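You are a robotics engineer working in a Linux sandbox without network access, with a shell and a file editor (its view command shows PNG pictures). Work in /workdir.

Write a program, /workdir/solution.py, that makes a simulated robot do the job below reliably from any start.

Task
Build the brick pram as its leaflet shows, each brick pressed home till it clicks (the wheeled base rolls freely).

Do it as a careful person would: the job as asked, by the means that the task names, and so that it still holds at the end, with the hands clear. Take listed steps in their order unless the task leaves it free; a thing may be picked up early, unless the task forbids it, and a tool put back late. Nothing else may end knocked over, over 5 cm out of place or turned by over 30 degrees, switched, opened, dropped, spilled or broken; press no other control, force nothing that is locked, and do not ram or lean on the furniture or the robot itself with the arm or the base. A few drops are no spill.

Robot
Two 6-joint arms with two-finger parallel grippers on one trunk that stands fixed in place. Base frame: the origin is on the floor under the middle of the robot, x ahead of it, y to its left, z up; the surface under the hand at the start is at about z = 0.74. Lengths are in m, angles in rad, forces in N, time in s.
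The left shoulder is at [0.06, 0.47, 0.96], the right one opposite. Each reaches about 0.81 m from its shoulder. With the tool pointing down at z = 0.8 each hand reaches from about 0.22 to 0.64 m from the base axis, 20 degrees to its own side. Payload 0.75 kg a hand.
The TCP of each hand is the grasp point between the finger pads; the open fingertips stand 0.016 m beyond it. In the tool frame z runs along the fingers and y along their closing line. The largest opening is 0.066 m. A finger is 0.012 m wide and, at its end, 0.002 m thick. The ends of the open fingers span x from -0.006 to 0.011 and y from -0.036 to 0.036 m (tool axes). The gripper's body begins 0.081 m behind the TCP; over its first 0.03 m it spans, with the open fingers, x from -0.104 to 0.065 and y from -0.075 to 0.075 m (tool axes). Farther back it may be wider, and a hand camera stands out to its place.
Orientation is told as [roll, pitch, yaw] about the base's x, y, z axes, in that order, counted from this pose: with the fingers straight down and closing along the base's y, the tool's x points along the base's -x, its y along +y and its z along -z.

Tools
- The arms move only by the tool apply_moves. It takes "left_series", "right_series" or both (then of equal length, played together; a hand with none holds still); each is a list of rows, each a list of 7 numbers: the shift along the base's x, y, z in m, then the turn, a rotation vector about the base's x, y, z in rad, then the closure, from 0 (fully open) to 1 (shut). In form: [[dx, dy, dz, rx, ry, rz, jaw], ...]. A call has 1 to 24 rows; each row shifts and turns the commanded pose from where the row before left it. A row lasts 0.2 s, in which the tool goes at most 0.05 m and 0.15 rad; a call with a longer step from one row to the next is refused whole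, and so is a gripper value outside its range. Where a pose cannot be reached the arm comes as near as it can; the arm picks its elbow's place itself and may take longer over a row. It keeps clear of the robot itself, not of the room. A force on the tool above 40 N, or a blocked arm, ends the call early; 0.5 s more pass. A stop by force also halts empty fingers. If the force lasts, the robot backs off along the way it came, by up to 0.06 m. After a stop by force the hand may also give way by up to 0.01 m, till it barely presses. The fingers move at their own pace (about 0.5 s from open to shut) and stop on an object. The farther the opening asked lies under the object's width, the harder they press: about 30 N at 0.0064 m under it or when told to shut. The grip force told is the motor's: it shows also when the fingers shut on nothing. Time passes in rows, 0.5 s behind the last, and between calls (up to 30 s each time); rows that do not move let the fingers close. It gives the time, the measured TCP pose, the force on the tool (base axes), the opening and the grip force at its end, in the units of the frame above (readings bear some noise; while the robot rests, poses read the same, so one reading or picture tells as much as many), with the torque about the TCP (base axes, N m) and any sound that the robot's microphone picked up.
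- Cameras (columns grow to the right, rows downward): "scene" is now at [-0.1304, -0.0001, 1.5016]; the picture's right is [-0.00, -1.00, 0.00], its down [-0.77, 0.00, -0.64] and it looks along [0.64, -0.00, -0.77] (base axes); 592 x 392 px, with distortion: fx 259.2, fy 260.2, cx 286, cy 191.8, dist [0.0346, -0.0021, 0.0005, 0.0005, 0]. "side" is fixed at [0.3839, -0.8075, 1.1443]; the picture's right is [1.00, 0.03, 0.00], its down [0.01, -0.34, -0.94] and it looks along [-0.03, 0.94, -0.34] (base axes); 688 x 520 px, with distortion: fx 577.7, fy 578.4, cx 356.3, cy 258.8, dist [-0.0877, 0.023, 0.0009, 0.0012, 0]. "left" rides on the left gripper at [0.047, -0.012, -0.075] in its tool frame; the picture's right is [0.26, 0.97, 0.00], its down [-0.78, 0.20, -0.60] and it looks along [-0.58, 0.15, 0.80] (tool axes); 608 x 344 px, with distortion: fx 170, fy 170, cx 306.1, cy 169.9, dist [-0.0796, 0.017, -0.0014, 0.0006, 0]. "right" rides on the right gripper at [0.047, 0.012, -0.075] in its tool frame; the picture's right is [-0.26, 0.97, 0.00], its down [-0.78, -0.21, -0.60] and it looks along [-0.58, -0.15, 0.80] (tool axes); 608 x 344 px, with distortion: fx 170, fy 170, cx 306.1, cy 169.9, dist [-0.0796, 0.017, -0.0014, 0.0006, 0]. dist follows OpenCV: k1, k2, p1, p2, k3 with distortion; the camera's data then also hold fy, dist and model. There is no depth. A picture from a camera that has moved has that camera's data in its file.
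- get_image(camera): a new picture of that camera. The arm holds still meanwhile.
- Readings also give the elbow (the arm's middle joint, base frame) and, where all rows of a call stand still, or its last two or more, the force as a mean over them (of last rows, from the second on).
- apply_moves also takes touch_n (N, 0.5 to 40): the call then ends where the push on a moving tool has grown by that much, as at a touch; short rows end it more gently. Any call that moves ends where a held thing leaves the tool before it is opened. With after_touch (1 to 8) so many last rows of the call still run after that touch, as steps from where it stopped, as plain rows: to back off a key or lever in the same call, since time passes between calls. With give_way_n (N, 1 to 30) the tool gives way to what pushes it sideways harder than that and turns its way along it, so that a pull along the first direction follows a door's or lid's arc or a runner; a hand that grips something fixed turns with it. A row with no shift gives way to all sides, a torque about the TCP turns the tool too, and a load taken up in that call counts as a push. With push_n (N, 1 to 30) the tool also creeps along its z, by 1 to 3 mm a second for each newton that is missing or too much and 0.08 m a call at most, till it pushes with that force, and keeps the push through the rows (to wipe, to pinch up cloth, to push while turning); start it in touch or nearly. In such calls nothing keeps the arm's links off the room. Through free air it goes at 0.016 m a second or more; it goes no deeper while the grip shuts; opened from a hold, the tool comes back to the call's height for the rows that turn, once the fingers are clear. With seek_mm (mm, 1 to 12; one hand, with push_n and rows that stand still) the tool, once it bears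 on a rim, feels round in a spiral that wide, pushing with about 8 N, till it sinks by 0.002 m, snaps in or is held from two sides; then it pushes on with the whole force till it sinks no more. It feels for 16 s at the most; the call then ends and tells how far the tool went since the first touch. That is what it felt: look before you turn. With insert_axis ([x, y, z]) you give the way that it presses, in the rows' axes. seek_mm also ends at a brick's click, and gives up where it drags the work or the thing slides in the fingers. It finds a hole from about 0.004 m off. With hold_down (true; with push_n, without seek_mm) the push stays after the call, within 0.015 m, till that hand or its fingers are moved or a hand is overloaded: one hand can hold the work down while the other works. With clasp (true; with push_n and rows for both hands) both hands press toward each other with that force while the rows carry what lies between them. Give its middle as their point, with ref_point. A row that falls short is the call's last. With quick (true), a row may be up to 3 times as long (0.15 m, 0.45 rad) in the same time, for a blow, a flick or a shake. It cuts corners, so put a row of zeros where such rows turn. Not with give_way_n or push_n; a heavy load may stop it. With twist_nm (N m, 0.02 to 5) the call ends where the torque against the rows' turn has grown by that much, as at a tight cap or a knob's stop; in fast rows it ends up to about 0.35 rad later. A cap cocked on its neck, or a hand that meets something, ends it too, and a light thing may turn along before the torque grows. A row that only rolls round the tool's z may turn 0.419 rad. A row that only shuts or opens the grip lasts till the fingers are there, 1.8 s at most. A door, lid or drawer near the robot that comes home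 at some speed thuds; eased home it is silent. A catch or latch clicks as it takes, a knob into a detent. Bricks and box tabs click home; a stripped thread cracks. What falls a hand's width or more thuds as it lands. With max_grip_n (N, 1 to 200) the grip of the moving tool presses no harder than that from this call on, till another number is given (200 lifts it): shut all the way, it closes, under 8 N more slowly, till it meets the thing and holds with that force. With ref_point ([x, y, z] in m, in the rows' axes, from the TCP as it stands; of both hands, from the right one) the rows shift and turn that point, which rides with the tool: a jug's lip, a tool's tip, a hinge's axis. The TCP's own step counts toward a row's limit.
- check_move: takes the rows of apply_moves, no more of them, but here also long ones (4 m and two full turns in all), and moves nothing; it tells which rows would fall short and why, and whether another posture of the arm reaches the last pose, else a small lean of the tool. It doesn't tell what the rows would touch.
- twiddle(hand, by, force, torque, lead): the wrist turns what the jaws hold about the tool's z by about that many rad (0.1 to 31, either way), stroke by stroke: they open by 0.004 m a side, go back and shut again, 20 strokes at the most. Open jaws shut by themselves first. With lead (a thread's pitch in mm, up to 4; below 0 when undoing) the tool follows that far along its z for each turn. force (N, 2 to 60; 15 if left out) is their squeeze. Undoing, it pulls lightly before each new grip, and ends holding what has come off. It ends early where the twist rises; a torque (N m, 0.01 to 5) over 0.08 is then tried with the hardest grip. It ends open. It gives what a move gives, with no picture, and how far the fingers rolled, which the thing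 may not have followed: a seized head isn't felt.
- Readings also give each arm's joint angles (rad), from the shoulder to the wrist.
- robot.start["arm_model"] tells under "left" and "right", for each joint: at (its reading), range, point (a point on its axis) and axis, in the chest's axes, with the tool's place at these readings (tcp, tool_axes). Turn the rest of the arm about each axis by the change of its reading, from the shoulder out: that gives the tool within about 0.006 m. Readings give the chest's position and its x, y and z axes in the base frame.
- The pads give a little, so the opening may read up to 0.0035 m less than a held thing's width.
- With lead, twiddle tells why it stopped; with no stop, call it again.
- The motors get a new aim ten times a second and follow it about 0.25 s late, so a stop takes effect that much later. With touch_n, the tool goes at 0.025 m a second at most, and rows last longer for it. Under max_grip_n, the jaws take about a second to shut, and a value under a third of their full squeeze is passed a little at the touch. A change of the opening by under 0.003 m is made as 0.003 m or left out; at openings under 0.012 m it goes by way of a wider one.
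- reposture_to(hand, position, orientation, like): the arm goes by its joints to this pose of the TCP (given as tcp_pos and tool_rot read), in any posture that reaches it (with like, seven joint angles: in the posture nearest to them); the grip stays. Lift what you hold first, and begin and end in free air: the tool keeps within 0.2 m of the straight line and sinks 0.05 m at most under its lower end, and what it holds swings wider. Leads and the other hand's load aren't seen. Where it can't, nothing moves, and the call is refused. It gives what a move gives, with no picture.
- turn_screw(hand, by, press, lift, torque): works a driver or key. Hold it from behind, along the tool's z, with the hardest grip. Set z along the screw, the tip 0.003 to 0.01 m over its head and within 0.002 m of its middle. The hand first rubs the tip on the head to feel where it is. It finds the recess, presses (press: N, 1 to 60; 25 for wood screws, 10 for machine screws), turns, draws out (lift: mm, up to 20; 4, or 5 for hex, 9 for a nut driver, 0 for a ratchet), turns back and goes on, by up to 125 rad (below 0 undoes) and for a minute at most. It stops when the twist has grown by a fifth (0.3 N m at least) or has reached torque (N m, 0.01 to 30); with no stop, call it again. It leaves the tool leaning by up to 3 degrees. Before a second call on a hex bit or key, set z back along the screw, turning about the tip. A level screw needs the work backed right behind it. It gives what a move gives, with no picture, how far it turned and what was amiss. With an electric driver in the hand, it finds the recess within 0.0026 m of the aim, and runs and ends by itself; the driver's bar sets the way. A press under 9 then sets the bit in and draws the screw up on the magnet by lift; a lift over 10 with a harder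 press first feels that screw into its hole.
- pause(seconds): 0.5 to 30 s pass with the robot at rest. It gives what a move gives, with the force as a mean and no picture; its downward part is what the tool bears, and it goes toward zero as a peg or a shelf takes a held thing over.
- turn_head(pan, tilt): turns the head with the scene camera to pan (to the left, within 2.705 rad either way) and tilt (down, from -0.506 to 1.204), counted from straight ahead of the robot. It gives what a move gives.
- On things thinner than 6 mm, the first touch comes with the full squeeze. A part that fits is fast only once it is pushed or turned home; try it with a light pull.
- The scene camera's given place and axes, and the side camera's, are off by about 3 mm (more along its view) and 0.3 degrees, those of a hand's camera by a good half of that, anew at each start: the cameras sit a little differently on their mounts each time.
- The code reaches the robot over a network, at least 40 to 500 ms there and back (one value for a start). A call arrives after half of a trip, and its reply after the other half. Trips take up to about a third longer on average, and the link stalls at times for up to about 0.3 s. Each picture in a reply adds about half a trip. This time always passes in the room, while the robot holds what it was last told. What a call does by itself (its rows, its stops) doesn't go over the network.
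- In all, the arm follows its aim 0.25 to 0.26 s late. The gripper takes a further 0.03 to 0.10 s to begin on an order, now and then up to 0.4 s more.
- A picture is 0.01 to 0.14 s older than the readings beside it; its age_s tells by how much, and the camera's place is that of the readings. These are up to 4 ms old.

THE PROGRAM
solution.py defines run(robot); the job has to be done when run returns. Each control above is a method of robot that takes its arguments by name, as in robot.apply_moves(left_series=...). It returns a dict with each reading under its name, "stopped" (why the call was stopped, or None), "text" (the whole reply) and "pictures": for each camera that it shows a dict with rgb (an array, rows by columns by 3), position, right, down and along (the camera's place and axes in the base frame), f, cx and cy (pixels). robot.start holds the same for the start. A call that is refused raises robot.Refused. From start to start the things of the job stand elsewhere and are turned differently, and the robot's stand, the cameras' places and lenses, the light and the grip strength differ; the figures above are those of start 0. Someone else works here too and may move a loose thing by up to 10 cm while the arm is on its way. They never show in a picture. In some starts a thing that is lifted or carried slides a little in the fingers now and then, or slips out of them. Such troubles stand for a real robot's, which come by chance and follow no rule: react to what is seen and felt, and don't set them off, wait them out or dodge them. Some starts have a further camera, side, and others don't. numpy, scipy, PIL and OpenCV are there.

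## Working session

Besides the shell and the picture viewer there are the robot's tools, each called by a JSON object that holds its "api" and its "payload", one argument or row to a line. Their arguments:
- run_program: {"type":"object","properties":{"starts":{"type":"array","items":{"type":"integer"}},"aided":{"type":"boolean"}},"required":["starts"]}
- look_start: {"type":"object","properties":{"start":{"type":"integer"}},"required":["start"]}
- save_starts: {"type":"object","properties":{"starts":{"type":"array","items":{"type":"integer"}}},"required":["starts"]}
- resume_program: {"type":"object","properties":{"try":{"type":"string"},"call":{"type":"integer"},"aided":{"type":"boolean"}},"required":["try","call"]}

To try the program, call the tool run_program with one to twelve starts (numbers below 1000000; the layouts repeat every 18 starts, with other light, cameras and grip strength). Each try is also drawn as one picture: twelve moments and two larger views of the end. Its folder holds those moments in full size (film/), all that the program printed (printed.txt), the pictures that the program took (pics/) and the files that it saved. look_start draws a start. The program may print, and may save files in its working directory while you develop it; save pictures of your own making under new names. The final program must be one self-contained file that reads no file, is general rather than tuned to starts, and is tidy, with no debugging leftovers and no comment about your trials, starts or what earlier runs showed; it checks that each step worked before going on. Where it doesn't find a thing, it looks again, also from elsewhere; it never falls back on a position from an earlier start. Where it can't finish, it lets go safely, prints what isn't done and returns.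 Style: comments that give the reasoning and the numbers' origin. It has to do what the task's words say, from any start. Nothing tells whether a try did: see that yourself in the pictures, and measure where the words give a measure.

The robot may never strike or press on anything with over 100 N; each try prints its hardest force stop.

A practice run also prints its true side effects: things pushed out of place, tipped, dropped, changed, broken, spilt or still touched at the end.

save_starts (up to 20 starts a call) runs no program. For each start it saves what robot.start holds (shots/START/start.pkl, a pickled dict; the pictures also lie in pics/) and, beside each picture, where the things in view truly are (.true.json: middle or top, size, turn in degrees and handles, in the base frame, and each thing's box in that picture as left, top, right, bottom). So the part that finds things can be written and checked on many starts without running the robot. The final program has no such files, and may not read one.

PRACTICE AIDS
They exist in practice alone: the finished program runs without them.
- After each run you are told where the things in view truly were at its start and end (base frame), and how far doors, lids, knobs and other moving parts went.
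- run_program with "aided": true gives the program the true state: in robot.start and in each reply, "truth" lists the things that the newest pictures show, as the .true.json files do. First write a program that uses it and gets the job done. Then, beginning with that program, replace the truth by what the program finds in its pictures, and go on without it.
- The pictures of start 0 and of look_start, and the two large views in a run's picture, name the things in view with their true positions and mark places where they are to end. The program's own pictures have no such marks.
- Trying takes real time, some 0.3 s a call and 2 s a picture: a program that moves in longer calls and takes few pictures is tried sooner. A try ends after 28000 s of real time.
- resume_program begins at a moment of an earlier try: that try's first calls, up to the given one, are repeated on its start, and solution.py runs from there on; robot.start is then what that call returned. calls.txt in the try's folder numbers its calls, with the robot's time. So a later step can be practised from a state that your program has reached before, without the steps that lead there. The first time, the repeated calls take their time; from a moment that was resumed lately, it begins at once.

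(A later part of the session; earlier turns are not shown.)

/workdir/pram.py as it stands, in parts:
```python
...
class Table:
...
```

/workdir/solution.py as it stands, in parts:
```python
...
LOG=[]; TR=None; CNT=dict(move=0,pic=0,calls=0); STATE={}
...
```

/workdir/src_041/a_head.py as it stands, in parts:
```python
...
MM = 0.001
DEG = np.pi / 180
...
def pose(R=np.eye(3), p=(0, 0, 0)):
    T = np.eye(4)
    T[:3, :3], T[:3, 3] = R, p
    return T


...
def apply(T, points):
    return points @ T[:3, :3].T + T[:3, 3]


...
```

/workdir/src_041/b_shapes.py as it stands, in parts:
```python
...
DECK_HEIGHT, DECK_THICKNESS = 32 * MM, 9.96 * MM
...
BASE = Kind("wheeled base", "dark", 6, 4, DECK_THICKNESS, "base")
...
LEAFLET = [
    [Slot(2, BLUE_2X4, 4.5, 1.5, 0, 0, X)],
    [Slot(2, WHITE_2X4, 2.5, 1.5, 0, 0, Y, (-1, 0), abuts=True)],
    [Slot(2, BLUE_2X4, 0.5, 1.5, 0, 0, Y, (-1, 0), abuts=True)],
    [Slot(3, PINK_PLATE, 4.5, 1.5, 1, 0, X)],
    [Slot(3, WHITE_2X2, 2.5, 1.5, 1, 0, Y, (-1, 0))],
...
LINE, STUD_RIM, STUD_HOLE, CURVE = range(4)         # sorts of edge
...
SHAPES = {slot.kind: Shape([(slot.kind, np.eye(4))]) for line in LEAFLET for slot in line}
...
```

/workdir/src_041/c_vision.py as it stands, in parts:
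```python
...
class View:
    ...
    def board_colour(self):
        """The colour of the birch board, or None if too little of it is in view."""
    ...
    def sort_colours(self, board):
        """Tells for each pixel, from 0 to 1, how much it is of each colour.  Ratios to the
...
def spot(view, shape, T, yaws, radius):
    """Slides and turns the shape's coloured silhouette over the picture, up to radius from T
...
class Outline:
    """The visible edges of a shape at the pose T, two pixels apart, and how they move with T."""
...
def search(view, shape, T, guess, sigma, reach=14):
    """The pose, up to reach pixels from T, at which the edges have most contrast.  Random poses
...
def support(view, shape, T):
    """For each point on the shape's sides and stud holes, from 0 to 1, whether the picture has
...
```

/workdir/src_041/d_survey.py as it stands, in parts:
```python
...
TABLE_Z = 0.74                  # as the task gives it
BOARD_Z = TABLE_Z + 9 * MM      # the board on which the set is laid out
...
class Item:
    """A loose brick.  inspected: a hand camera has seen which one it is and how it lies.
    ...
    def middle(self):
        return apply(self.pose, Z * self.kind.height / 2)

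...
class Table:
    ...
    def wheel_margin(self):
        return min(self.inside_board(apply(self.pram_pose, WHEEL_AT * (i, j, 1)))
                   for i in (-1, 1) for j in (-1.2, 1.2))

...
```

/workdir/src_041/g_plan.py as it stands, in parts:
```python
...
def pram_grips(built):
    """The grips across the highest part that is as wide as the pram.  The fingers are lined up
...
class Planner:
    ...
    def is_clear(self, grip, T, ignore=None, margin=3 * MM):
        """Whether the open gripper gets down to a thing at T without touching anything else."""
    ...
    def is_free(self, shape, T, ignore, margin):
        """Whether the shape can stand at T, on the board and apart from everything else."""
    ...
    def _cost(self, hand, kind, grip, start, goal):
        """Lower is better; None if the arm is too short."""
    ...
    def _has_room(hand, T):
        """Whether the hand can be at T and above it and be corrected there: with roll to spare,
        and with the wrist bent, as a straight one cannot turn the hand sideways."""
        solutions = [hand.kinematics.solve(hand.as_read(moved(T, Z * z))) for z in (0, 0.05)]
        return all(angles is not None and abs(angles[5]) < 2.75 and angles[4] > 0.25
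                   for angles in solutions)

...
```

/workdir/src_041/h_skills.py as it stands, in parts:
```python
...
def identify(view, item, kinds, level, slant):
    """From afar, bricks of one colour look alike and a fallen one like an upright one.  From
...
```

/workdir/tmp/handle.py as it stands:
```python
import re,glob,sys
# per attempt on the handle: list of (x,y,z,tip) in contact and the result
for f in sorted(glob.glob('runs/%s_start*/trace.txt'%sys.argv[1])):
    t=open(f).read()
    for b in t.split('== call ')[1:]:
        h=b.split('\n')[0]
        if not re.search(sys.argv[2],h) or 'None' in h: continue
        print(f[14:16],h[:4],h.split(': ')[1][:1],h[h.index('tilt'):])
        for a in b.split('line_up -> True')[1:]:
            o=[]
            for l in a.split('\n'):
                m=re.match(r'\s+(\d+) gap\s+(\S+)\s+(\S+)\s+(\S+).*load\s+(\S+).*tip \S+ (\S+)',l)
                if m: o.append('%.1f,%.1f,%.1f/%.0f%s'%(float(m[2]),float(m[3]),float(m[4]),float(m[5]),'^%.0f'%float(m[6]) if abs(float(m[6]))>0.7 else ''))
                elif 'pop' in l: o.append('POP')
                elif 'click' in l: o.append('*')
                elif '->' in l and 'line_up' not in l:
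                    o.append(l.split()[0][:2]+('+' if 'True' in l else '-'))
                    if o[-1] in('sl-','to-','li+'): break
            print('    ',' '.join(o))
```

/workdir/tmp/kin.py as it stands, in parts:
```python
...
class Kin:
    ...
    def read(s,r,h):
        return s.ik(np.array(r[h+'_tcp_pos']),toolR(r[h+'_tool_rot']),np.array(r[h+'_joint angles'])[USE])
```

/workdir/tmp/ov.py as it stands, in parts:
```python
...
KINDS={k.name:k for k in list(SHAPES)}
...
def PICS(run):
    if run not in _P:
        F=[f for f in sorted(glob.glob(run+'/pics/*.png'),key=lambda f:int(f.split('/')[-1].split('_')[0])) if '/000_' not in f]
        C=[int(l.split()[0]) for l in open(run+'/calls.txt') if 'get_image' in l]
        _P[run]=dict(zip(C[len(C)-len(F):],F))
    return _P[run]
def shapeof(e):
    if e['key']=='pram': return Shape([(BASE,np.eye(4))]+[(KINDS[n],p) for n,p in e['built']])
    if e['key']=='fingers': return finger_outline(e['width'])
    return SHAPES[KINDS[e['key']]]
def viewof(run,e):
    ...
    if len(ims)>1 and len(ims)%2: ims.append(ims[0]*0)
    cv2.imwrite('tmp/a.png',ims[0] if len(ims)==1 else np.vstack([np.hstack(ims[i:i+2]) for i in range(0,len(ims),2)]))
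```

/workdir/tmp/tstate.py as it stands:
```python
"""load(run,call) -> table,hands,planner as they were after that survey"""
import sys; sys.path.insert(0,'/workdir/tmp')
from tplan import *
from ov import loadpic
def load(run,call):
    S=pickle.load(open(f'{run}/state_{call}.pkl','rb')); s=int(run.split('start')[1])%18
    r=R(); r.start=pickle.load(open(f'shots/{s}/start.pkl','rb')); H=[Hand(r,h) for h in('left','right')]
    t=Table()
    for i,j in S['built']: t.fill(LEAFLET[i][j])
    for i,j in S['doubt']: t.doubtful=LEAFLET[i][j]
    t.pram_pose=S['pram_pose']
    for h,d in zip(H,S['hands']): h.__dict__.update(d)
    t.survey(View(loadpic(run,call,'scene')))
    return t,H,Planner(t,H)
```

```bash
cd /workdir && python3 tmp/handle.py 041 'yellow 1x4' | cut -c1-200; python3 tmp/handle.py 038 'yellow 1x4|black' | cut -c1-200
```

```text
36 920  l tilt 20 camside [-0.1 -0.9] stretch 532
     -0.3,-0.0,3.3/2 -0.3,-0.1,3.0/2 -0.4,-0.1,3.0/2 -0.3,-0.2,3.1/3 -0.3,-0.2,3.0/4 -0.4,-0.2,2.1/5 sl+ -0.3,-0.2,1.1/4 pr+
39 894  l tilt 28 camside [ 0.1 -0.9] stretch 522
     0.3,1.6,4.5/5 0.4,0.6,4.4/7 -0.3,-0.3,3.0/5 sl+ -0.4,-0.1,1.6/6 pr+
40 775  l tilt 20 camside [ 0.  -0.9] stretch 512
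     -0.6,2.2,4.1/4 -0.7,1.7,4.0/5 -0.6,0.6,3.7/6 POP -0.6,0.4,3.5/5 sl+ -0.5,0.2,3.5/8 pr- 0.7,-0.8,9.5/-1 li+
     * 0.1,1.6,4.6/7 0.3,0.8,4.4/5 0.6,-0.7,4.3/5 0.9,-1.4,4.5/7 sl-
     -1.0,1.5,4.2/7 -1.0,0.8,4.0/2 POP -0.6,-0.7,4.1/5 -0.6,-0.6,4.0/6 * -0.3,-0.8,3.7/7 sl+ -0.4,-0.8,2.8/4 pr+
43 1110 l tilt 20 camside [-0.1 -0.9] stretch 537
     0.1,1.8,6.1/2 to-
     -0.0,1.8,6.1/7 to-
     -0.9,2.4,6.3/6 to-
     0.4,1.4,5.4/7 0.2,1.6,5.3/11 0.0,0.9,5.2/9 -0.2,-0.6,3.2/4 sl+ * -0.0,-0.4,1.2/6 pr+
45 763  l tilt 35 camside [ 0.  -0.8] stretch 559
     0.7,1.8,4.2/4 * 0.6,1.6,3.9/4 0.6,1.2,3.9/8 0.8,-1.5,3.6/7 sl-
     -0.1,1.2,4.0/4 -0.1,1.0,3.9/7 -0.2,0.0,3.6/9 -0.4,0.2,3.6/9 -0.5,0.0,3.8/8 -0.4,-0.7,3.8/9 -0.5,-0.8,3.8/9 sl-
     -0.8,1.6,3.9/2 -0.8,-0.6,3.1/3 sl+ -0.8,-0.6,1.4/6 pr+
49 1719 l tilt 35 camside [-0.  -0.8] stretch 533
     -0.7,1.4,4.6/3 -0.7,1.4,4.5/6 -0.9,1.0,4.2/7 POP -0.8,-0.8,3.9/3 sl+ -0.6,-0.7,3.9/7 pr- 0.1,-1.0,8.5/-0 li+
     -0.9,1.4,4.5/6 -0.7,1.3,4.7/8 -0.8,0.8,3.8/6 sl+ -0.6,0.5,3.8/8^1 pr+
51 755  l tilt 20 camside [ 0.1 -0.9] stretch 538
     0.5,1.7,4.9/3 -0.1,1.3,4.4/6 0.4,-0.8,4.7/3 0.5,-2.7,4.8/7 sl-
     -0.2,2.3,4.7/4 -0.3,1.8,4.6/4 -0.3,0.4,4.3/4 -0.3,0.2,4.1/6 POP -0.6,-0.3,0.7/4 sl+ POP -0.4,-0.4,0.8/10 pr+
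20 778  l tilt 35 camside [-0.1 -0.8] stretch 529
     0.3,1.1,4.8/3 0.5,0.6,4.7/3 0.5,-0.3,4.7/3 0.5,-0.4,4.7/3 0.7,-1.0,4.9/2 sl-
     0.0,2.1,4.9/2 0.1,1.8,5.0/2 -0.4,-0.1,3.9/1 sl+ -0.2,-0.1,3.6/3 pr+ su-
20 854  l tilt 35 camside [-0.1 -0.8] stretch 539
     0.9,2.0,3.6/3 1.0,1.9,3.4/2 1.1,0.5,3.2/2 1.2,-1.1,3.2/2 sl-
     0.1,2.9,3.9/3 0.3,2.3,3.6/2 0.3,1.7,3.4/2^1 0.4,-1.3,3.0/1 sl-
     -0.2,1.7,3.6/3 -0.1,1.8,3.4/2 -0.7,-0.5,2.5/2 sl+ -0.7,-0.5,2.3/3 pr+ su-
29 1026 l tilt 35 camside [ 0.  -0.8] stretch 557
     0.3,2.3,5.1/2 0.0,1.8,4.8/2 0.3,-0.4,4.6/2 -0.7,-2.5,4.5/2 sl-
     0.5,2.5,5.0/2 0.6,1.9,5.1/2 0.8,0.1,4.5/2 1.0,-1.4,4.6/2 sl-
     0.3,1.6,4.8/2 0.2,1.8,4.6/2 -0.6,-0.1,3.5/2 sl+ -0.5,-0.0,1.6/3 pr+ su-
29 1141 l tilt 35 camside [ 0.  -0.8] stretch 548
     -0.8,1.3,4.2/3 -0.4,1.4,4.0/3^2 -0.8,-0.5,3.5/2 sl+ -0.6,-0.4,3.4/3 pr+ su-
```

```bash
cd /workdir && cat > tmp/bias.py <<'E'
import re,glob,sys,collections,numpy as np
D=collections.defaultdict(list); N=collections.defaultdict(list)
for f in sorted(sum((glob.glob('runs/%s_start*/trace.txt'%r) for r in sys.argv[1:]),[])):
    for b in open(f).read().split('== call ')[1:]:
        m=re.match(r'\d+ real \S+ (\w)\w+ (.*?) -> \[(.*?)\] tilt (\S+) camside \[(.*?)\]',b)
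        if not m or 'wheeled' in m[2]: continue
        p=m[3].split(); c=np.array(m[5].split(),float); side='+x -x +y -y'.split()[np.argmax([c[0],-c[0],c[1],-c[1]])]
        key=(m[2][:12],p[0],p[2],side,m[1])
        for a in b.split('slide -> True')[1:]:
            a=a.split('line_up')[0]
            if 'press -> True' in a:
                g=re.findall(r'gap\s+(\S+)\s+(\S+)\s+(\S+)',a.split('press ->')[0]); D[key].append(np.array(g[0],float)); N[key].append(b.count('line_up ->'))
for k in sorted(D):
    a=np.array(D[k]); print(' '.join(k).ljust(32),'n%2d'%len(a),'x %.2f±%.2f y %.2f±%.2f'%(a[:,0].mean(),a[:,0].std(),a[:,1].mean(),a[:,1].std()),'tries',N[k])
E
python3 tmp/bias.py 038 041
```

```text
black 1x4 pl 40. 76.8 -y l       n 9 x -0.25±0.31 y -0.29±0.37 tries [3, 1, 1, 1, 2, 1, 2, 1, 1]
blue 1x4 16. 19.2 +y r           n14 x -0.08±0.12 y -0.12±0.19 tries [1, 1, 1, 2, 1, 1, 1, 1, 4, 2, 1, 2, 2, 1]
blue 1x4 16. 19.2 -y r           n 9 x -0.10±0.20 y -0.20±0.23 tries [1, 1, 2, 2, 1, 1, 1, 1, 1]
blue 2x4 -32. 0. +x l            n 4 x 0.25±0.20 y -0.17±0.15 tries [1, 1, 1, 1]
blue 2x4 -32. 0. +x r            n 9 x 0.61±0.09 y 0.13±0.11 tries [1, 1, 1, 1, 1, 2, 2, 1, 1]
blue 2x4 32. 0. +y r             n 5 x -0.03±0.20 y -0.02±0.08 tries [1, 1, 1, 3, 2]
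blue 2x4 32. 0. -y l             n 9 x 0.01±0.14 y -0.24±0.06 tries [1, 1, 2, 1, 1, 1, 1, 1, 1]
pink 2x2 pla 32. 19.2 -y l       n12 x 0.14±0.07 y -0.04±0.08 tries [1, 1, 1, 1, 1, 1, 2, 1, 4, 1, 2, 1]
red 2x4 -32. 19.2 +x l           n 4 x 0.51±0.12 y 0.09±0.16 tries [1, 1, 1, 1]
red 2x4 -32. 19.2 +x r           n 7 x 0.61±0.18 y 0.32±0.12 tries [1, 1, 1, 4, 1, 1, 3]
red 2x4 -32. 38.4 +y r           n 4 x 0.16±0.06 y 0.01±0.17 tries [1, 1, 1, 1]
red 2x4 -32. 38.4 -y l           n 7 x 0.41±0.18 y 0.02±0.25 tries [1, 1, 1, 1, 1, 1, 1]
red slope -32. 57.6 +x r         n11 x -0.06±0.22 y 0.17±0.20 tries [1, 1, 1, 2, 2, 1, 2, 2, 1, 2, 1]
white 2x2 0. 19.2 +x l           n12 x 0.10±0.14 y 0.06±0.15 tries [1, 1, 1, 1, 1, 4, 1, 2, 1, 2, 3, 2]
white 2x4 0. 0. +x l             n14 x 0.16±0.29 y 0.11±0.09 tries [1, 1, 5, 1, 1, 1, 1, 2, 1, 1, 1, 1, 1, 1]
yellow 1x4 40. 57.6 -y l         n 9 x -0.41±0.22 y -0.22±0.36 tries [2, 3, 1, 1, 3, 4, 3, 2, 2]
yellow round 40. 38.4 +y l       n 5 x 0.01±0.10 y -0.10±0.53 tries [1, 3, 2, 1, 5]
yellow round 40. 38.4 +y r       n 6 x -0.02±0.11 y 0.24±0.12 tries [2, 2, 1, 1, 1, 3]
yellow round 40. 38.4 -y l       n 5 x -0.27±0.18 y 0.15±0.71 tries [1, 3, 1, 2, 2]
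yellow round 40. 38.4 -y r       n 5 x 0.19±0.12 y 0.22±0.39 tries [2, 1, 1, 1, 1]
```

```bash
cd /workdir && grep -E '^(==|  survey)' runs/041_start45/trace.txt | cut -c1-100 | sed 's/real [0-9]*s//' | paste - - | sed -E 's/ +/ /g' | cut -c1-130;  grep -E '^(==|  survey|>> S)' runs/041_start43/trace.txt | sed 's/real [0-9]*s//' | sed -n '25,50p'| cut -c1-110
```

```text
 survey 6 14 / 14 [558.67 22.96]	== call 6 : left wheeled base -> None tilt 42 camside [0.7 0. ] stretch 534
 survey 46 14 / 14 [455.71 -3.26]	== call 46 : right blue 2x4 -> [32. 0. 0.] tilt 35 camside [0. 0.8] stretch 548
 survey 109 13 / 13 [445.81 -3.19]	== call 109 : left white 2x4 -> [0. 0. 0.] tilt 35 camside [0.8 0. ] stretch 548
 survey 162 12 / 12 [444.99 -0.16]	== call 162 : left blue 2x4 -> [-32. 0. 0.] tilt 28 camside [ 0.9 -0. ] stretch 540
 survey 217 11 / 11 [444.08 -0.51]	== call 217 : left pink 2x2 plate -> [32. 0. 19.2] tilt 35 camside [-0. -0.8] stretch 5
 survey 257 10 / 10 [435.82 -0.69]	== call 257 : left wheeled base -> None tilt 36 camside [0.8 0. ] stretch 542
 survey 287 10 / 10 [456.13 -0. ]	== call 287 : left white 2x2 -> [ 0. 0. 19.2] tilt 35 camside [0.8 0. ] stretch 547
 survey 345 9 / 9 [453.67 2.44]	== call 345 : right blue 1x4 -> [ 16. -24. 19.2] tilt -26 camside [ 0. -0.9] stretch 5
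 survey 390 8 / 8 [449.03 2.27]	== call 390 : right blue 1x4 -> [16. 24. 19.2] tilt -26 camside [ 0. -0.9] stretch 578
 survey 439 7 / 7 [448.62 -1.22]	== call 439 : right red 2x4 -> [-32. 0. 19.2] tilt 28 camside [0.9 0. ] stretch 533
 survey 500 6 / 6 [449.81 -0.78]	== call 500 : left red 2x4 -> [-32. 0. 38.4] tilt 20 camside [ 0. -0.9] stretch 536
 survey 543 5 / 5 [442.49 -2.52]	== call 543 : right wheeled base -> None tilt 42 camside [0.7 0. ] stretch 535
 survey 570 5 / 5 [490.45 0. ]	== call 570 : right red slope -> [-32. 0. 57.6] tilt 20 camside [0.9 0. ] stretch 575
 survey 621 4 / 4 [491.06 -2.05]	== call 621 : right wheeled base -> None tilt 30 camside [0.9 0. ] stretch 536
 survey 650 4 / 4 [460.27 -3.2 ]	== call 650 : right yellow round -> [ 40. -24. 38.4] tilt -26 camside [ 0. -0.9] stret
 survey 691 4 / 4 [457.02 -2.55]	== call 691 : right wheeled base -> [ 40. -24. 38.4] tilt -26 camside [ 0. -0.9] stret
 survey 722 3 / 3 [457.02 -2.55]	== call 722 : left yellow round -> [40. 24. 38.4] tilt -26 camside [-0. 0.9] stretch 5
 survey 763 2 / 2 [453.12 -3.01]	== call 763 : left yellow 1x4 -> [40. 0. 57.6] tilt 35 camside [ 0. -0.8] stretch 559
 survey 852 2 / 2 [443.77 -2.93]	== call 852 : right wheeled base -> [40. 0. 57.6] tilt -26 camside [-0. -0.9] stretch 
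 survey 875 1 / 1 [439.69 -3.2 ]	== call 875 : right wheeled base -> None tilt 42 camside [0.7 0. ] stretch 537
 survey 906 1 / 1 [490.49 -3.25]	== call 906 : right wheeled base -> None tilt 30 camside [0.9 0. ] stretch 537
 survey 931 1 / 1 [456.13 -3.46]	== call 931 : left black 1x4 plate -> [40. 0. 76.8] tilt 35 camside [ 0. -0.8] stretch
 survey 982 1 / 1 [446.33 -4.91]	== call 982 : right wheeled base -> [40. 0. 76.8] tilt -26 camside [ 0. -0.9] stretch 
  survey 744 5 / 5 [355.77  -9.2 ]
== call 744 : right red slope -> [-32.    0.   57.6] tilt 20 camside [ 0.9 -0.1] stretch 512
  survey 818 4 / 4 [370.3   -9.71]
== call 818 : left yellow round -> [40.  24.  38.4] tilt 12 camside [-0. -1.] stretch 540
>> Setback at the yellow round of step 8: it is not where it was.
  survey 829 3 / 4 [370.3   -9.71]
== call 829 : right yellow round -> [ 40.  -24.   38.4] tilt 12 camside [0. 1.] stretch 526
>> Setback at the yellow round of step 8: from close by it is a yellow round that lies otherwise.
  survey 838 3 / 4 [370.3   -9.71]
== call 838 : right yellow round -> None tilt 20 camside [-0.  -0.9] stretch 268
  survey 861 3 / 4 [370.3   -9.71]
== call 861 : right yellow round -> [ 40.  -24.   38.4] tilt 12 camside [0. 1.] stretch 526
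>> Setback at the yellow round of step 8: from close by it is a yellow round that lies otherwise.
  survey 871 3 / 4 [370.3   -9.71]
== call 871 : right yellow round -> None tilt 40 camside [ 0.3 -0.7] stretch 294
  survey 897 3 / 4 [370.3   -9.71]
== call 897 : right yellow round -> [ 40.  -24.   38.4] tilt 12 camside [0. 1.] stretch 534
  survey 939 3 / 3 [363.42  -9.45]
== call 939 : left yellow round -> [40.  24.  38.4] tilt 12 camside [-0. -1.] stretch 537
>> Setback at the yellow round of step 8: from close by it is a yellow round that lies otherwise.
  survey 949 3 / 3 [363.42  -9.45]
== call 949 : left yellow round -> None tilt 40 camside [-0.1  0.8] stretch 283
>> Setback at the yellow round of step 8: too little of it is in view.
  survey 959 3 / 3 [363.42  -9.45]
== call 959 : left yellow round -> None tilt 40 camside [-0.8 -0.1] stretch 280
  survey 986 3 / 3 [363.42  -9.45]
```

```bash
cd /workdir && cat > tmp/t2.py <<'E'
import sys; sys.path.insert(0,'/workdir/tmp')
from tstate import *
ims=[]
for c in (500,543,621,875,906):
    t,H,P=load('runs/041_start45',c); print(c,np.round(t.board*1e3).tolist(),'margin %.0f'%(t.wheel_margin()*1e3),np.round(t.pram_pose[:2,3]*1e3),round(np.degrees(np.arctan2(t.pram_pose[1,0],t.pram_pose[0,0]))))
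    if c in(543,875):
        for x in (0.455,0.47,0.485):
            g=pose(p=(x,0,BOARD_Z+DECK_HEIGHT)); print('  ',x,P.is_free(t.pram,g,t.pram,0.03),[(h.side[0],round(gr.tilt/DEG),P._cost(h,BASE,gr,t.pram_pose,g) is not None,P.is_clear(gr,t.pram_pose,t.pram),P.is_clear(gr,g,t.pram),P._has_room(h,t.pram_pose@gr.tool),P._has_room(h,g@gr.tool)) for h in H[1:] for gr in pram_grips(t.built) if gr.tilt>0.4 and P._cost(h,BASE,gr,t.pram_pose,g) is not None])
E
python3 tmp/t2.py | sed 's/True/T/g; s/False/F/g' | cut -c1-250; rm -f tmp/a.png; python3 - <<'E'
import sys,re; sys.path.insert(0,'/workdir/tmp')
from ov import *
R='runs/041_start43'; C=[int(x) for x in re.findall(r'survey (\d+)',open(R+'/trace.txt').read())][:18]
ims=[]
for c in C:
    a=cv2.resize(cv2.imread(PICS(R)[c])[110:200,150:250],None,fx=2.4,fy=2.4,interpolation=cv2.INTER_CUBIC); cv2.putText(a,str(c),(3,18),0,0.6,(0,0,255),2); ims.append(a)
cv2.imwrite('tmp/a.png',np.vstack([np.hstack(ims[i:i+6]) for i in (0,6,12)]))
E
```

```text
500 [[386.0, 403.0], [389.0, -351.0], [695.0, -350.0], [692.0, 404.0]] margin 28 [450.  -1.] 3
543 [[386.0, 403.0], [389.0, -351.0], [695.0, -350.0], [692.0, 404.0]] margin 20 [442.  -3.] 3
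   0.455 F [('r', 30, T, T, T, T, T), ('r', 36, T, T, T, T, T), ('r', 42, T, T, T, T, T)]
   0.47 F [('r', 30, T, T, T, T, T), ('r', 36, T, T, T, T, T), ('r', 42, T, T, T, T, T)]
   0.485 T [('r', 30, T, T, T, T, T), ('r', 36, T, T, T, T, T), ('r', 42, T, T, T, T, T)]
621 [[386.0, 404.0], [389.0, -351.0], [695.0, -350.0], [692.0, 405.0]] margin 70 [491.  -2.] 1
875 [[386.0, 403.0], [389.0, -352.0], [695.0, -351.0], [692.0, 404.0]] margin 19 [440.  -3.] 1
   0.455 F [('r', 30, T, T, T, T, T), ('r', 36, T, T, T, T, T), ('r', 42, T, T, T, T, T)]
   0.47 F [('r', 30, T, T, T, T, T), ('r', 36, T, T, T, T, T), ('r', 42, T, T, T, T, T)]
   0.485 T [('r', 30, T, T, T, T, T), ('r', 36, T, T, T, T, T), ('r', 42, T, T, T, T, T)]
906 [[386.0, 403.0], [389.0, -352.0], [695.0, -351.0], [692.0, 404.0]] margin 70 [490.  -3.] 0
```

View /workdir/tmp/a.png

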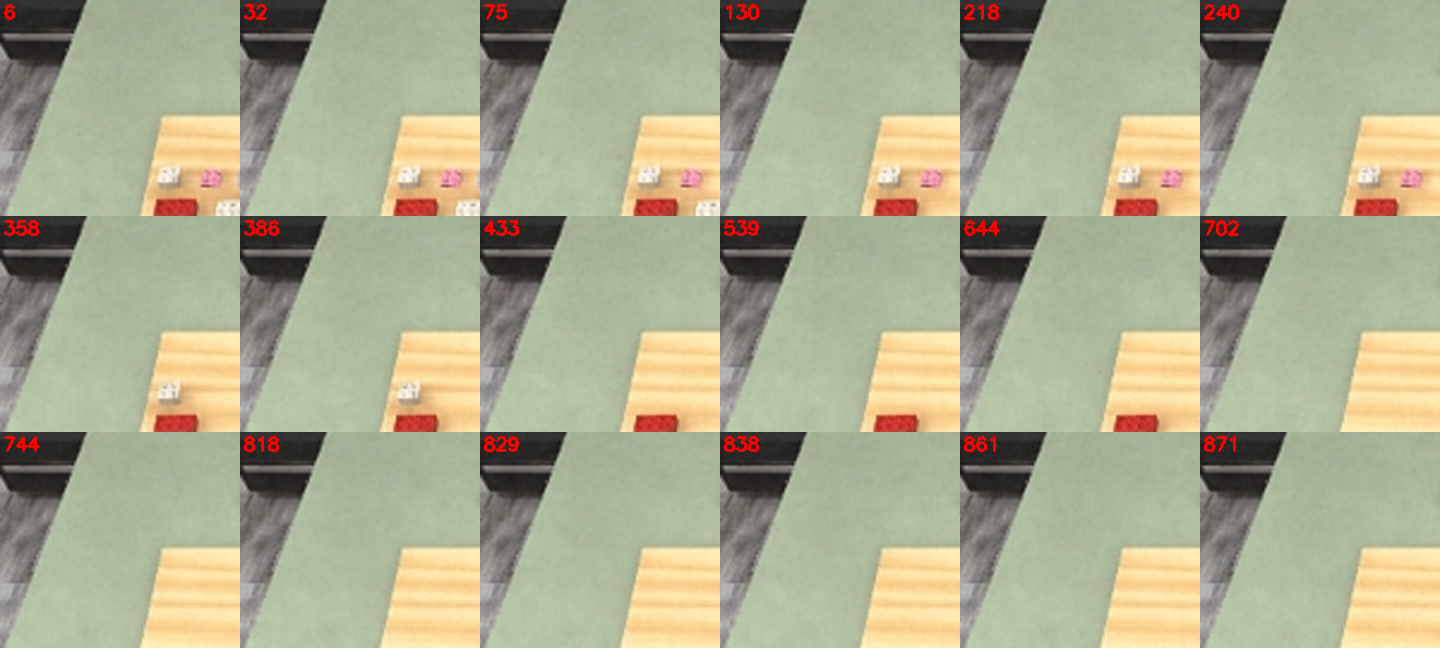

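```bash
cd /workdir && cat > tmp/t2.py <<'E'
import sys; sys.path.insert(0,'/workdir/tmp')
from tstate import *
for c in (500,543,621,875,906):
    t,H,P=load('runs/041_start45',c); print(c,[(i.kind.name,np.round(i.middle()[:2]*1e3).tolist()) for i in t.items if i.kind.colour in('dark','yellow')])
for c in (744,818,829):
    t,H,P=load('runs/041_start43',c); print(c,[(i.kind.name,np.round(i.middle()[:2]*1e3).tolist()) for i in t.items if i.kind.colour in('dark','yellow')])
E
python3 tmp/t2.py; rm -f tmp/a.png; python3 - <<'E'
import sys,re; sys.path.insert(0,'/workdir/tmp')
from ov import *
R='runs/041_start43'; C=[int(x) for x in re.findall(r'survey (\d+)',open(R+'/trace.txt').read())]
ims=[]
for c in (6,433,644,702,818,829,871,939):
    a=cv2.resize(cv2.imread(PICS(R)[c])[180:250,190:290],None,fx=3.4,fy=3.4,interpolation=cv2.INTER_CUBIC); cv2.putText(a,str(c),(3,18),0,0.6,(0,0,255),2); ims.append(a)
b=[]
for c in (543,875):
    a=cv2.resize(cv2.imread(PICS('runs/041_start45')[c])[130:200,200:400],None,fx=3.4,fy=3.4,interpolation=cv2.INTER_CUBIC); b.append(a)
cv2.imwrite('tmp/a.png',np.vstack([np.hstack(ims[i:i+4]) for i in (0,4)]+[np.hstack(b)]))
E
```

```text
500 [('yellow 1x4', [421.0, 196.0]), ('yellow round', [425.0, 371.0]), ('yellow round', [412.0, -274.0]), ('black 1x4 plate', [424.0, 296.0])]
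543 [('yellow 1x4', [421.0, 196.0]), ('yellow round', [425.0, 371.0]), ('yellow round', [412.0, -274.0]), ('black 1x4 plate', [398.0, -4.0])]
621 [('yellow 1x4', [421.0, 196.0]), ('yellow round', [425.0, 371.0]), ('yellow round', [412.0, -274.0]), ('black 1x4 plate', [424.0, 296.0])]
875 [('black 1x4 plate', [395.0, -4.0])]
906 [('black 1x4 plate', [424.0, 296.0])]
744 [('yellow 1x4', [272.0, 93.0]), ('yellow round', [267.0, -481.0]), ('yellow round', [274.0, 267.0]), ('black 1x4 plate', [274.0, 193.0])]
818 [('yellow 1x4', [272.0, 93.0]), ('yellow round', [267.0, -481.0]), ('yellow round', [274.0, 267.0]), ('black 1x4 plate', [274.0, 193.0])]
829 [('yellow 1x4', [272.0, 93.0]), ('yellow round', [267.0, -481.0]), ('yellow round', [274.0, 267.0]), ('black 1x4 plate', [274.0, 193.0])]
```

View /workdir/tmp/a.png

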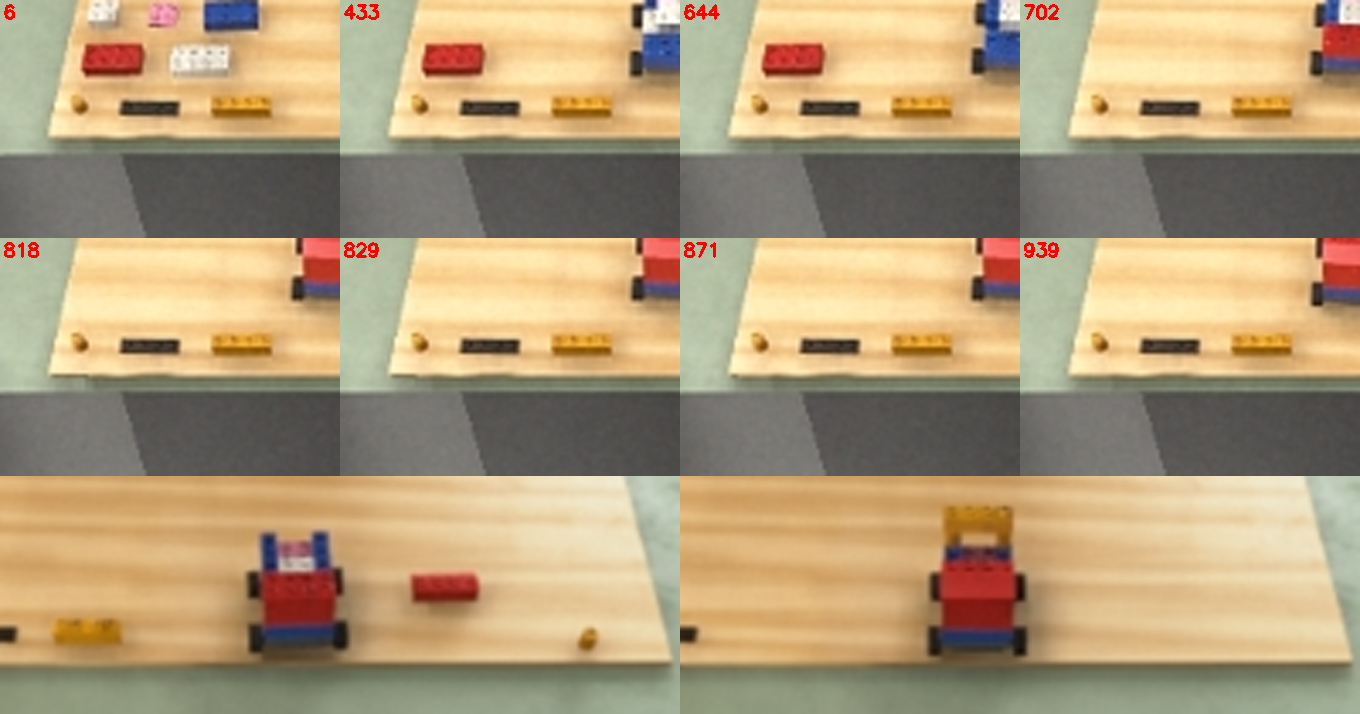

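```bash
cd /workdir && cat > tmp/t2.py <<'E'
import sys; sys.path.insert(0,'/workdir/tmp')
from tstate import *
import pram
f=Table._patch_fits
def g(s,view,pixel,kinds):
    r=f(s,view,pixel,kinds)
    if kinds[0].colour=='dark': print('   ',pixel.round(),[(np.round(x.pose[:2,3]*1e3).tolist(),round(x.score),round(x.fill,2)) for x in r.values()])
    return r
Table._patch_fits=g
for c in (875,906):
    t,H,P=load('runs/041_start45',c); print(c)
E
python3 tmp/t2.py; rm -f tmp/a.png; python3 - <<'E'
import sys,re; sys.path.insert(0,'/workdir/tmp')
from ov import *
R='runs/041_start43'; P=PICS(R); cs=[c for c in P if 818<c<826 or 939<c<946 or 949<c<956 or 959<c<964 or 986<c<990]; print(cs)
ims=[]
for c in cs[:8]:
    a=cv2.resize(cv2.imread(P[c])[70:250,220:400],None,fx=2,fy=2,interpolation=cv2.INTER_CUBIC); cv2.putText(a,str(c),(3,18),0,0.6,(0,0,255),2); ims.append(a)
ims+=[ims[0]*0]*(8-len(ims))
cv2.imwrite('tmp/a.png',np.vstack([np.hstack(ims[i:i+4]) for i in (0,4)]))
E
```

```text
    [285. 186.] [([395.0, -4.0], 55, np.float32(0.49))]
    [194. 176.] [([424.0, 296.0], 47, np.float32(0.43))]
    [267. 187.] [([385.0, 66.0], -17, np.float32(-0.15))]
    [384. 186.] [([390.0, -313.0], -35, np.float32(-0.31))]
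    [308. 186.] [([387.0, -78.0], -30, np.float32(-0.28))]
    [356. 187.] [([385.0, -237.0], -40, np.float32(-0.35))]
    [366. 186.] [([382.0, -245.0], -72, np.float32(-0.7))]
875
    [194. 176.] [([424.0, 296.0], 48, np.float32(0.43))]
    [285. 171.] [([440.0, -0.0], -13, np.float32(-0.13))]
    [359. 187.] [([385.0, -216.0], -44, np.float32(-0.38))]
    [278. 186.] [([386.0, 43.0], -54, np.float32(-0.49))]
    [378. 186.] [([390.0, -312.0], -39, np.float32(-0.35))]
    [304. 187.] [([385.0, -62.0], -53, np.float32(-0.49))]
    [387. 186.] [([390.0, -320.0], -64, np.float32(-0.56))]
906
[820, 822, 942, 952, 962, 989]
```

View /workdir/tmp/a.png

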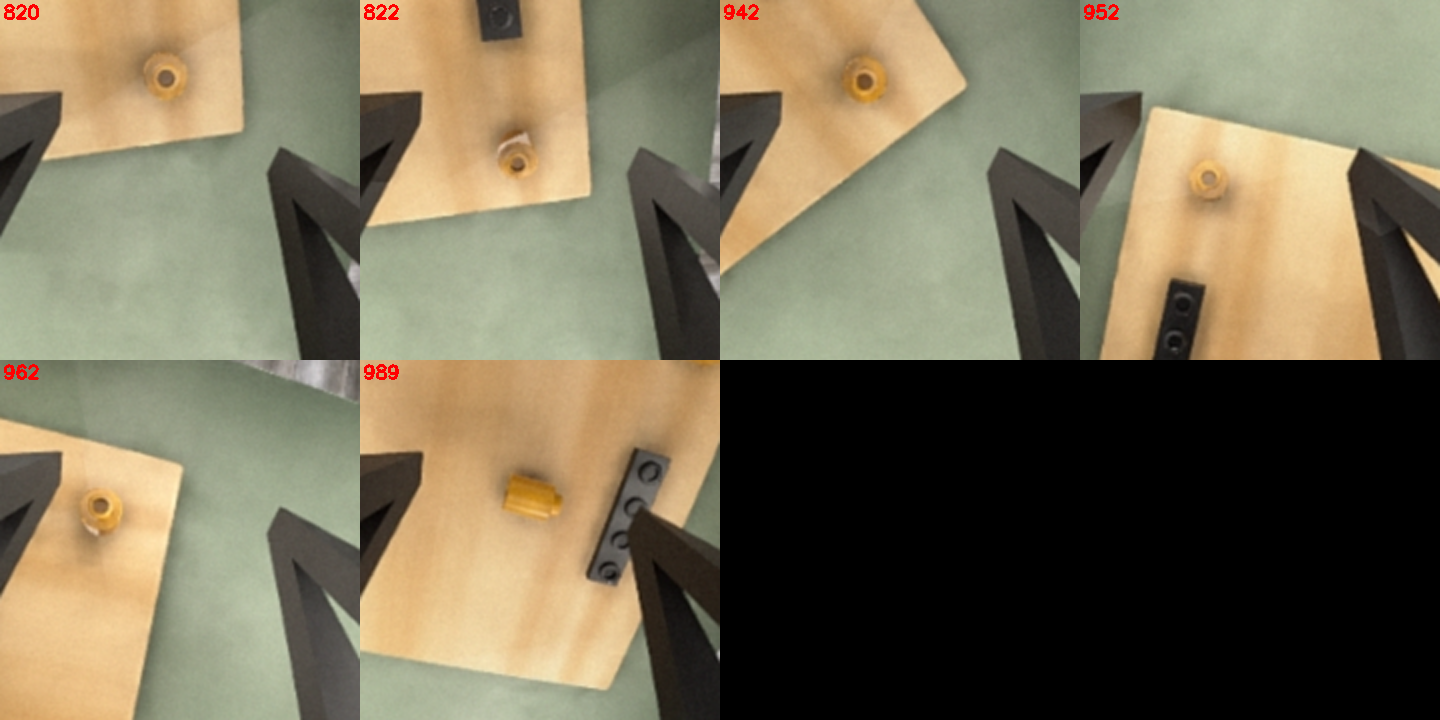

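```bash
cd /workdir && cat > tmp/t3.py <<'E'
import sys,re; sys.path.insert(0,'/workdir/tmp')
from ov import *
R='runs/041_start43'; LOG=pickle.load(open(R+'/log.pkl','rb'))[0]
for c in (820,822,942,832,864):
    es=[e for k,e in LOG if k=='loc' and e['call']==c and e['key']!='fingers']
    if not es: print(c,'none'); continue
    v=viewof(R,es[0]); v.sort_colours(v.board_colour())
    print(c,len(es))
    for e in es[:12]:
        S=shapeof(e); T=e['T']
        try:
            f=support(v,S,T); o=Outline(v,S,T); so=o.sorts[o.sorts!=STUD_RIM]; col=spot(v,S,T,[0],MM)
        except Setback as x: print(x); continue
        print('   ',e['key'][7:],'up %.1f'%T[2,2],np.round(T[:3,3]*1e3),'sup %.2f'%f.mean(),'curve %.2f/%d hole %.2f/%d'%(f[so==CURVE].mean() if (so==CURVE).any() else 0,(so==CURVE).sum(),f[so==STUD_HOLE].mean() if (so==STUD_HOLE).any() else 0,(so==STUD_HOLE).sum()),'col %.0f %.2f'%(col.score,col.fill))
E
python3 tmp/t3.py 2>&1 | cut -c1-130
```

```text
820 9
    round up 1.0 [270. 273. 751.] sup 0.06 curve 0.07/56 hole 0.00/10 col -364 -1.00
    round up 1.0 [270. 255. 748.] sup 0.42 curve 0.47/54 hole 0.12/10 col -276 -0.80
    round up 1.0 [275. 274. 748.] sup 0.27 curve 0.20/55 hole 0.65/10 col -337 -1.00
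    round up 1.0 [255. 274. 751.] sup 0.14 curve 0.03/56 hole 0.78/10 col -387 -1.00
    round up 1.0 [269. 255. 747.] sup 0.59 curve 0.64/54 hole 0.29/10 col -269 -0.80
    round up 1.0 [261. 276. 748.] sup 0.16 curve 0.03/55 hole 0.87/10 col -355 -1.00
    round up 1.0 [283. 261. 748.] sup 0.25 curve 0.29/56 hole 0.00/10 col -328 -0.95
    round up 1.0 [280. 253. 749.] sup 0.08 curve 0.09/52 hole 0.00/10 col -305 -0.88
    round up 1.0 [284. 272. 747.] sup 0.28 curve 0.34/55 hole 0.00/10 col -332 -1.00
822 9
    round up 1.0 [278. 269. 750.] sup 0.24 curve 0.28/55 hole 0.00/10 col -304 -0.85
    round up 1.0 [271. 255. 750.] sup 0.53 curve 0.44/55 hole 1.00/10 col -288 -0.80
    round up 1.0 [277. 273. 746.] sup 0.30 curve 0.23/52 hole 0.65/10 col -294 -0.89
    round up 1.0 [262. 268. 749.] sup 0.28 curve 0.33/55 hole 0.00/10 col -352 -1.01
    round up 1.0 [270. 255. 749.] sup 0.66 curve 0.60/55 hole 1.00/10 col -277 -0.79
    round up 1.0 [254. 275. 748.] sup 0.23 curve 0.15/52 hole 0.65/10 col -336 -1.00
    round up 1.0 [280. 270. 750.] sup 0.32 curve 0.37/55 hole 0.07/10 col -312 -0.88
    round up 1.0 [282. 260. 751.] sup 0.31 curve 0.36/55 hole 0.00/10 col -322 -0.88
    round up 1.0 [280. 274. 746.] sup 0.34 curve 0.23/52 hole 0.93/10 col -309 -0.94
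942 3
    round up 1.0 [272. 255. 750.] sup 0.33 curve 0.38/54 hole 0.03/10 col 9 0.02
    round up -1.0 [274. 251. 773.] sup 0.64 curve 0.64/63 hole 0.00/0 col 110 0.30
    round up 1.0 [280. 268. 750.] sup 0.15 curve 0.18/56 hole 0.00/10 col -382 -1.06
832 none
864 5
    round up 0.0 [ 293. -394.  755.] sup 0.83 curve 0.83/61 hole 0.00/0 col 411 0.88
    round up 0.0 [ 292. -394.  755.] sup 0.83 curve 0.83/61 hole 0.00/0 col 408 0.88
    round up -0.0 [ 291. -413.  755.] sup 0.82 curve 0.85/56 hole 0.00/2 col 412 0.88
    round up -0.0 [ 291. -413.  755.] sup 0.82 curve 0.85/56 hole 0.00/2 col 412 0.88
    round up 1.0 [ 292. -409.  748.] sup 0.23 curve 0.27/56 hole 0.00/10 col 224 0.64
```

```bash
cd /workdir && cat > tmp/tid.py <<'E'
"""cache of first looks at loose bricks -> tmp/ids.pkl ; evaluate identify on them"""
import sys,re,os; sys.path.insert(0,'/workdir/tmp')
from ov import *
ALL=[s for l in LEAFLET for s in l]
def build():
    out=[]
    for run in sorted(glob.glob('runs/038_start*')+glob.glob('runs/04[1-9]_start*')+glob.glob('runs/036_start*')):
        LOG=pickle.load(open(run+'/log.pkl','rb'))[0]; by={}
        for k,e in LOG:
            if k=='loc' and e['key'] not in('fingers','pram') and not e['screens'] and abs(e['sigma'][0]-0.006)<1e-6: by.setdefault(e['call'],[]).append(e)
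        for c,es in by.items():
            if len(es)<2 or es[0]['width']<0.06: continue
            g=es[-1]; 
            if len(es)==9 and abs(np.linalg.norm(es[0]['guess'][:3,3]-es[8]['guess'][:3,3])-0.0339)<1e-3: g=es[4]
            out.append((run,c,g))
    pickle.dump(out,open('tmp/ids.pkl','wb'))
def cases(pat):
    for run,c,g in pickle.load(open('tmp/ids.pkl','rb')):
        if not re.search(pat,g['key']): continue
        v=viewof(run,g); col=v.board_colour()
        if col is None: continue
        v.sort_colours(col); kind=KINDS[g['key']]
        built=[s for s in ALL if any(n==s.kind.name and np.allclose(P,s.pose) for n,P in g['built'])]
        item=Item(kind,g['guess']); level=BOARD_Z if item.middle()[2]-kind.height/2>0.745 else TABLE_Z
        yield run,c,v,item,[s.kind for s in ALL if s not in built and s.kind.colour==kind.colour],level,g['sigma'][3]
def show(v,item,fit):
    if not fit: return 'None'
    k,T,_=fit; return '%s up%4.1f d%3.0f s%.2f'%(k.name[-5:],T[2,2],np.linalg.norm((apply(T,Z*k.height/2)-item.middle())[:2])*1e3,support(v,SHAPES[k],T).mean())
if __name__=='__main__':
    if sys.argv[1]=='build': build()
    else:
        o=[run[5:8]+run[14:]+' %d '%c+show(v,item,identify(v,item,kinds,level,slant)) for run,c,v,item,kinds,level,slant in cases(sys.argv[1])]
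        for i in range(0,len(o),3): print(' | '.join(x.ljust(40) for x in o[i:i+3]))
E
python3 tmp/tid.py build; time python3 tmp/tid.py round
```

```text
03616 1197 round up 1.0 d 10 s0.91       | 03616 1258 round up 1.0 d  6 s0.84       | 0362 1297 round up 1.0 d  4 s0.96       
0362 1365 round up 1.0 d 20 s0.87        | 0367 1739 round up 0.0 d 15 s0.89        | 0367 1748 round up 0.0 d 18 s0.79       
0367 1776 round up 1.0 d 16 s0.74        | 03820 636 round up 1.0 d  9 s0.94        | 03820 689 round up 1.0 d 11 s0.87       
03822 625 round up 1.0 d  7 s0.86        | 03822 695 round up 1.0 d  7 s0.89        | 03822 755 round up 1.0 d  2 s0.76       
03822 793 w 1x4 up-0.0 d  7 s0.73        | 03825 636 None                           | 03825 638 round up 1.0 d 18 s0.87       
03825 678 round up-1.0 d 23 s0.61        | 03825 688 round up 1.0 d 11 s0.78        | 03825 711 round up-0.0 d  6 s0.70       
03825 721 round up 0.0 d 15 s0.78        | 03825 747 round up 1.0 d 11 s0.74        | 03829 835 round up 1.0 d 11 s0.94       
03829 901 round up 1.0 d  7 s0.89        | 04136 640 round up 1.0 d  7 s0.89        | 04136 709 round up 1.0 d  5 s0.84       
04136 830 round up 1.0 d  2 s0.64        | 04139 747 round up 1.0 d  7 s0.92        | 04139 828 round up 1.0 d  4 s0.97       
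04140 674 round up 1.0 d  9 s0.84        | 04140 710 round up 1.0 d  9 s0.89        | 04143 820 None                          
04143 822 None                           | 04143 831 round up 0.0 d 12 s0.95        | 04143 841 round up 0.0 d  6 s0.92       
04143 864 round up 0.0 d  9 s0.83        | 04143 874 round up 0.0 d 15 s0.81        | 04143 900 round up 1.0 d 11 s0.78       
04143 942 round up-1.0 d 16 s0.64        | 04143 962 None                           | 04143 989 round up-0.0 d 10 s0.65       
04143 999 round up-0.0 d 27 s0.89        | 04143 1022 round up 1.0 d 20 s0.92       | 04145 652 round up 1.0 d 14 s0.73       
04145 725 round up 1.0 d  9 s0.85        | 04149 801 round up 1.0 d  1 s0.90        | 04149 1030 round up 1.0 d  8 s0.90      
04149 1256 round up 1.0 d  7 s0.93       | 04149 1464 round up 1.0 d  5 s0.95       | 04149 1578 round up 1.0 d  2 s0.75      
04151 639 round up 1.0 d 11 s0.91        | 04151 692 round up 1.0 d  9 s0.79       
real	0m20.619s
user	0m28.536s
sys	0m0.100s
```

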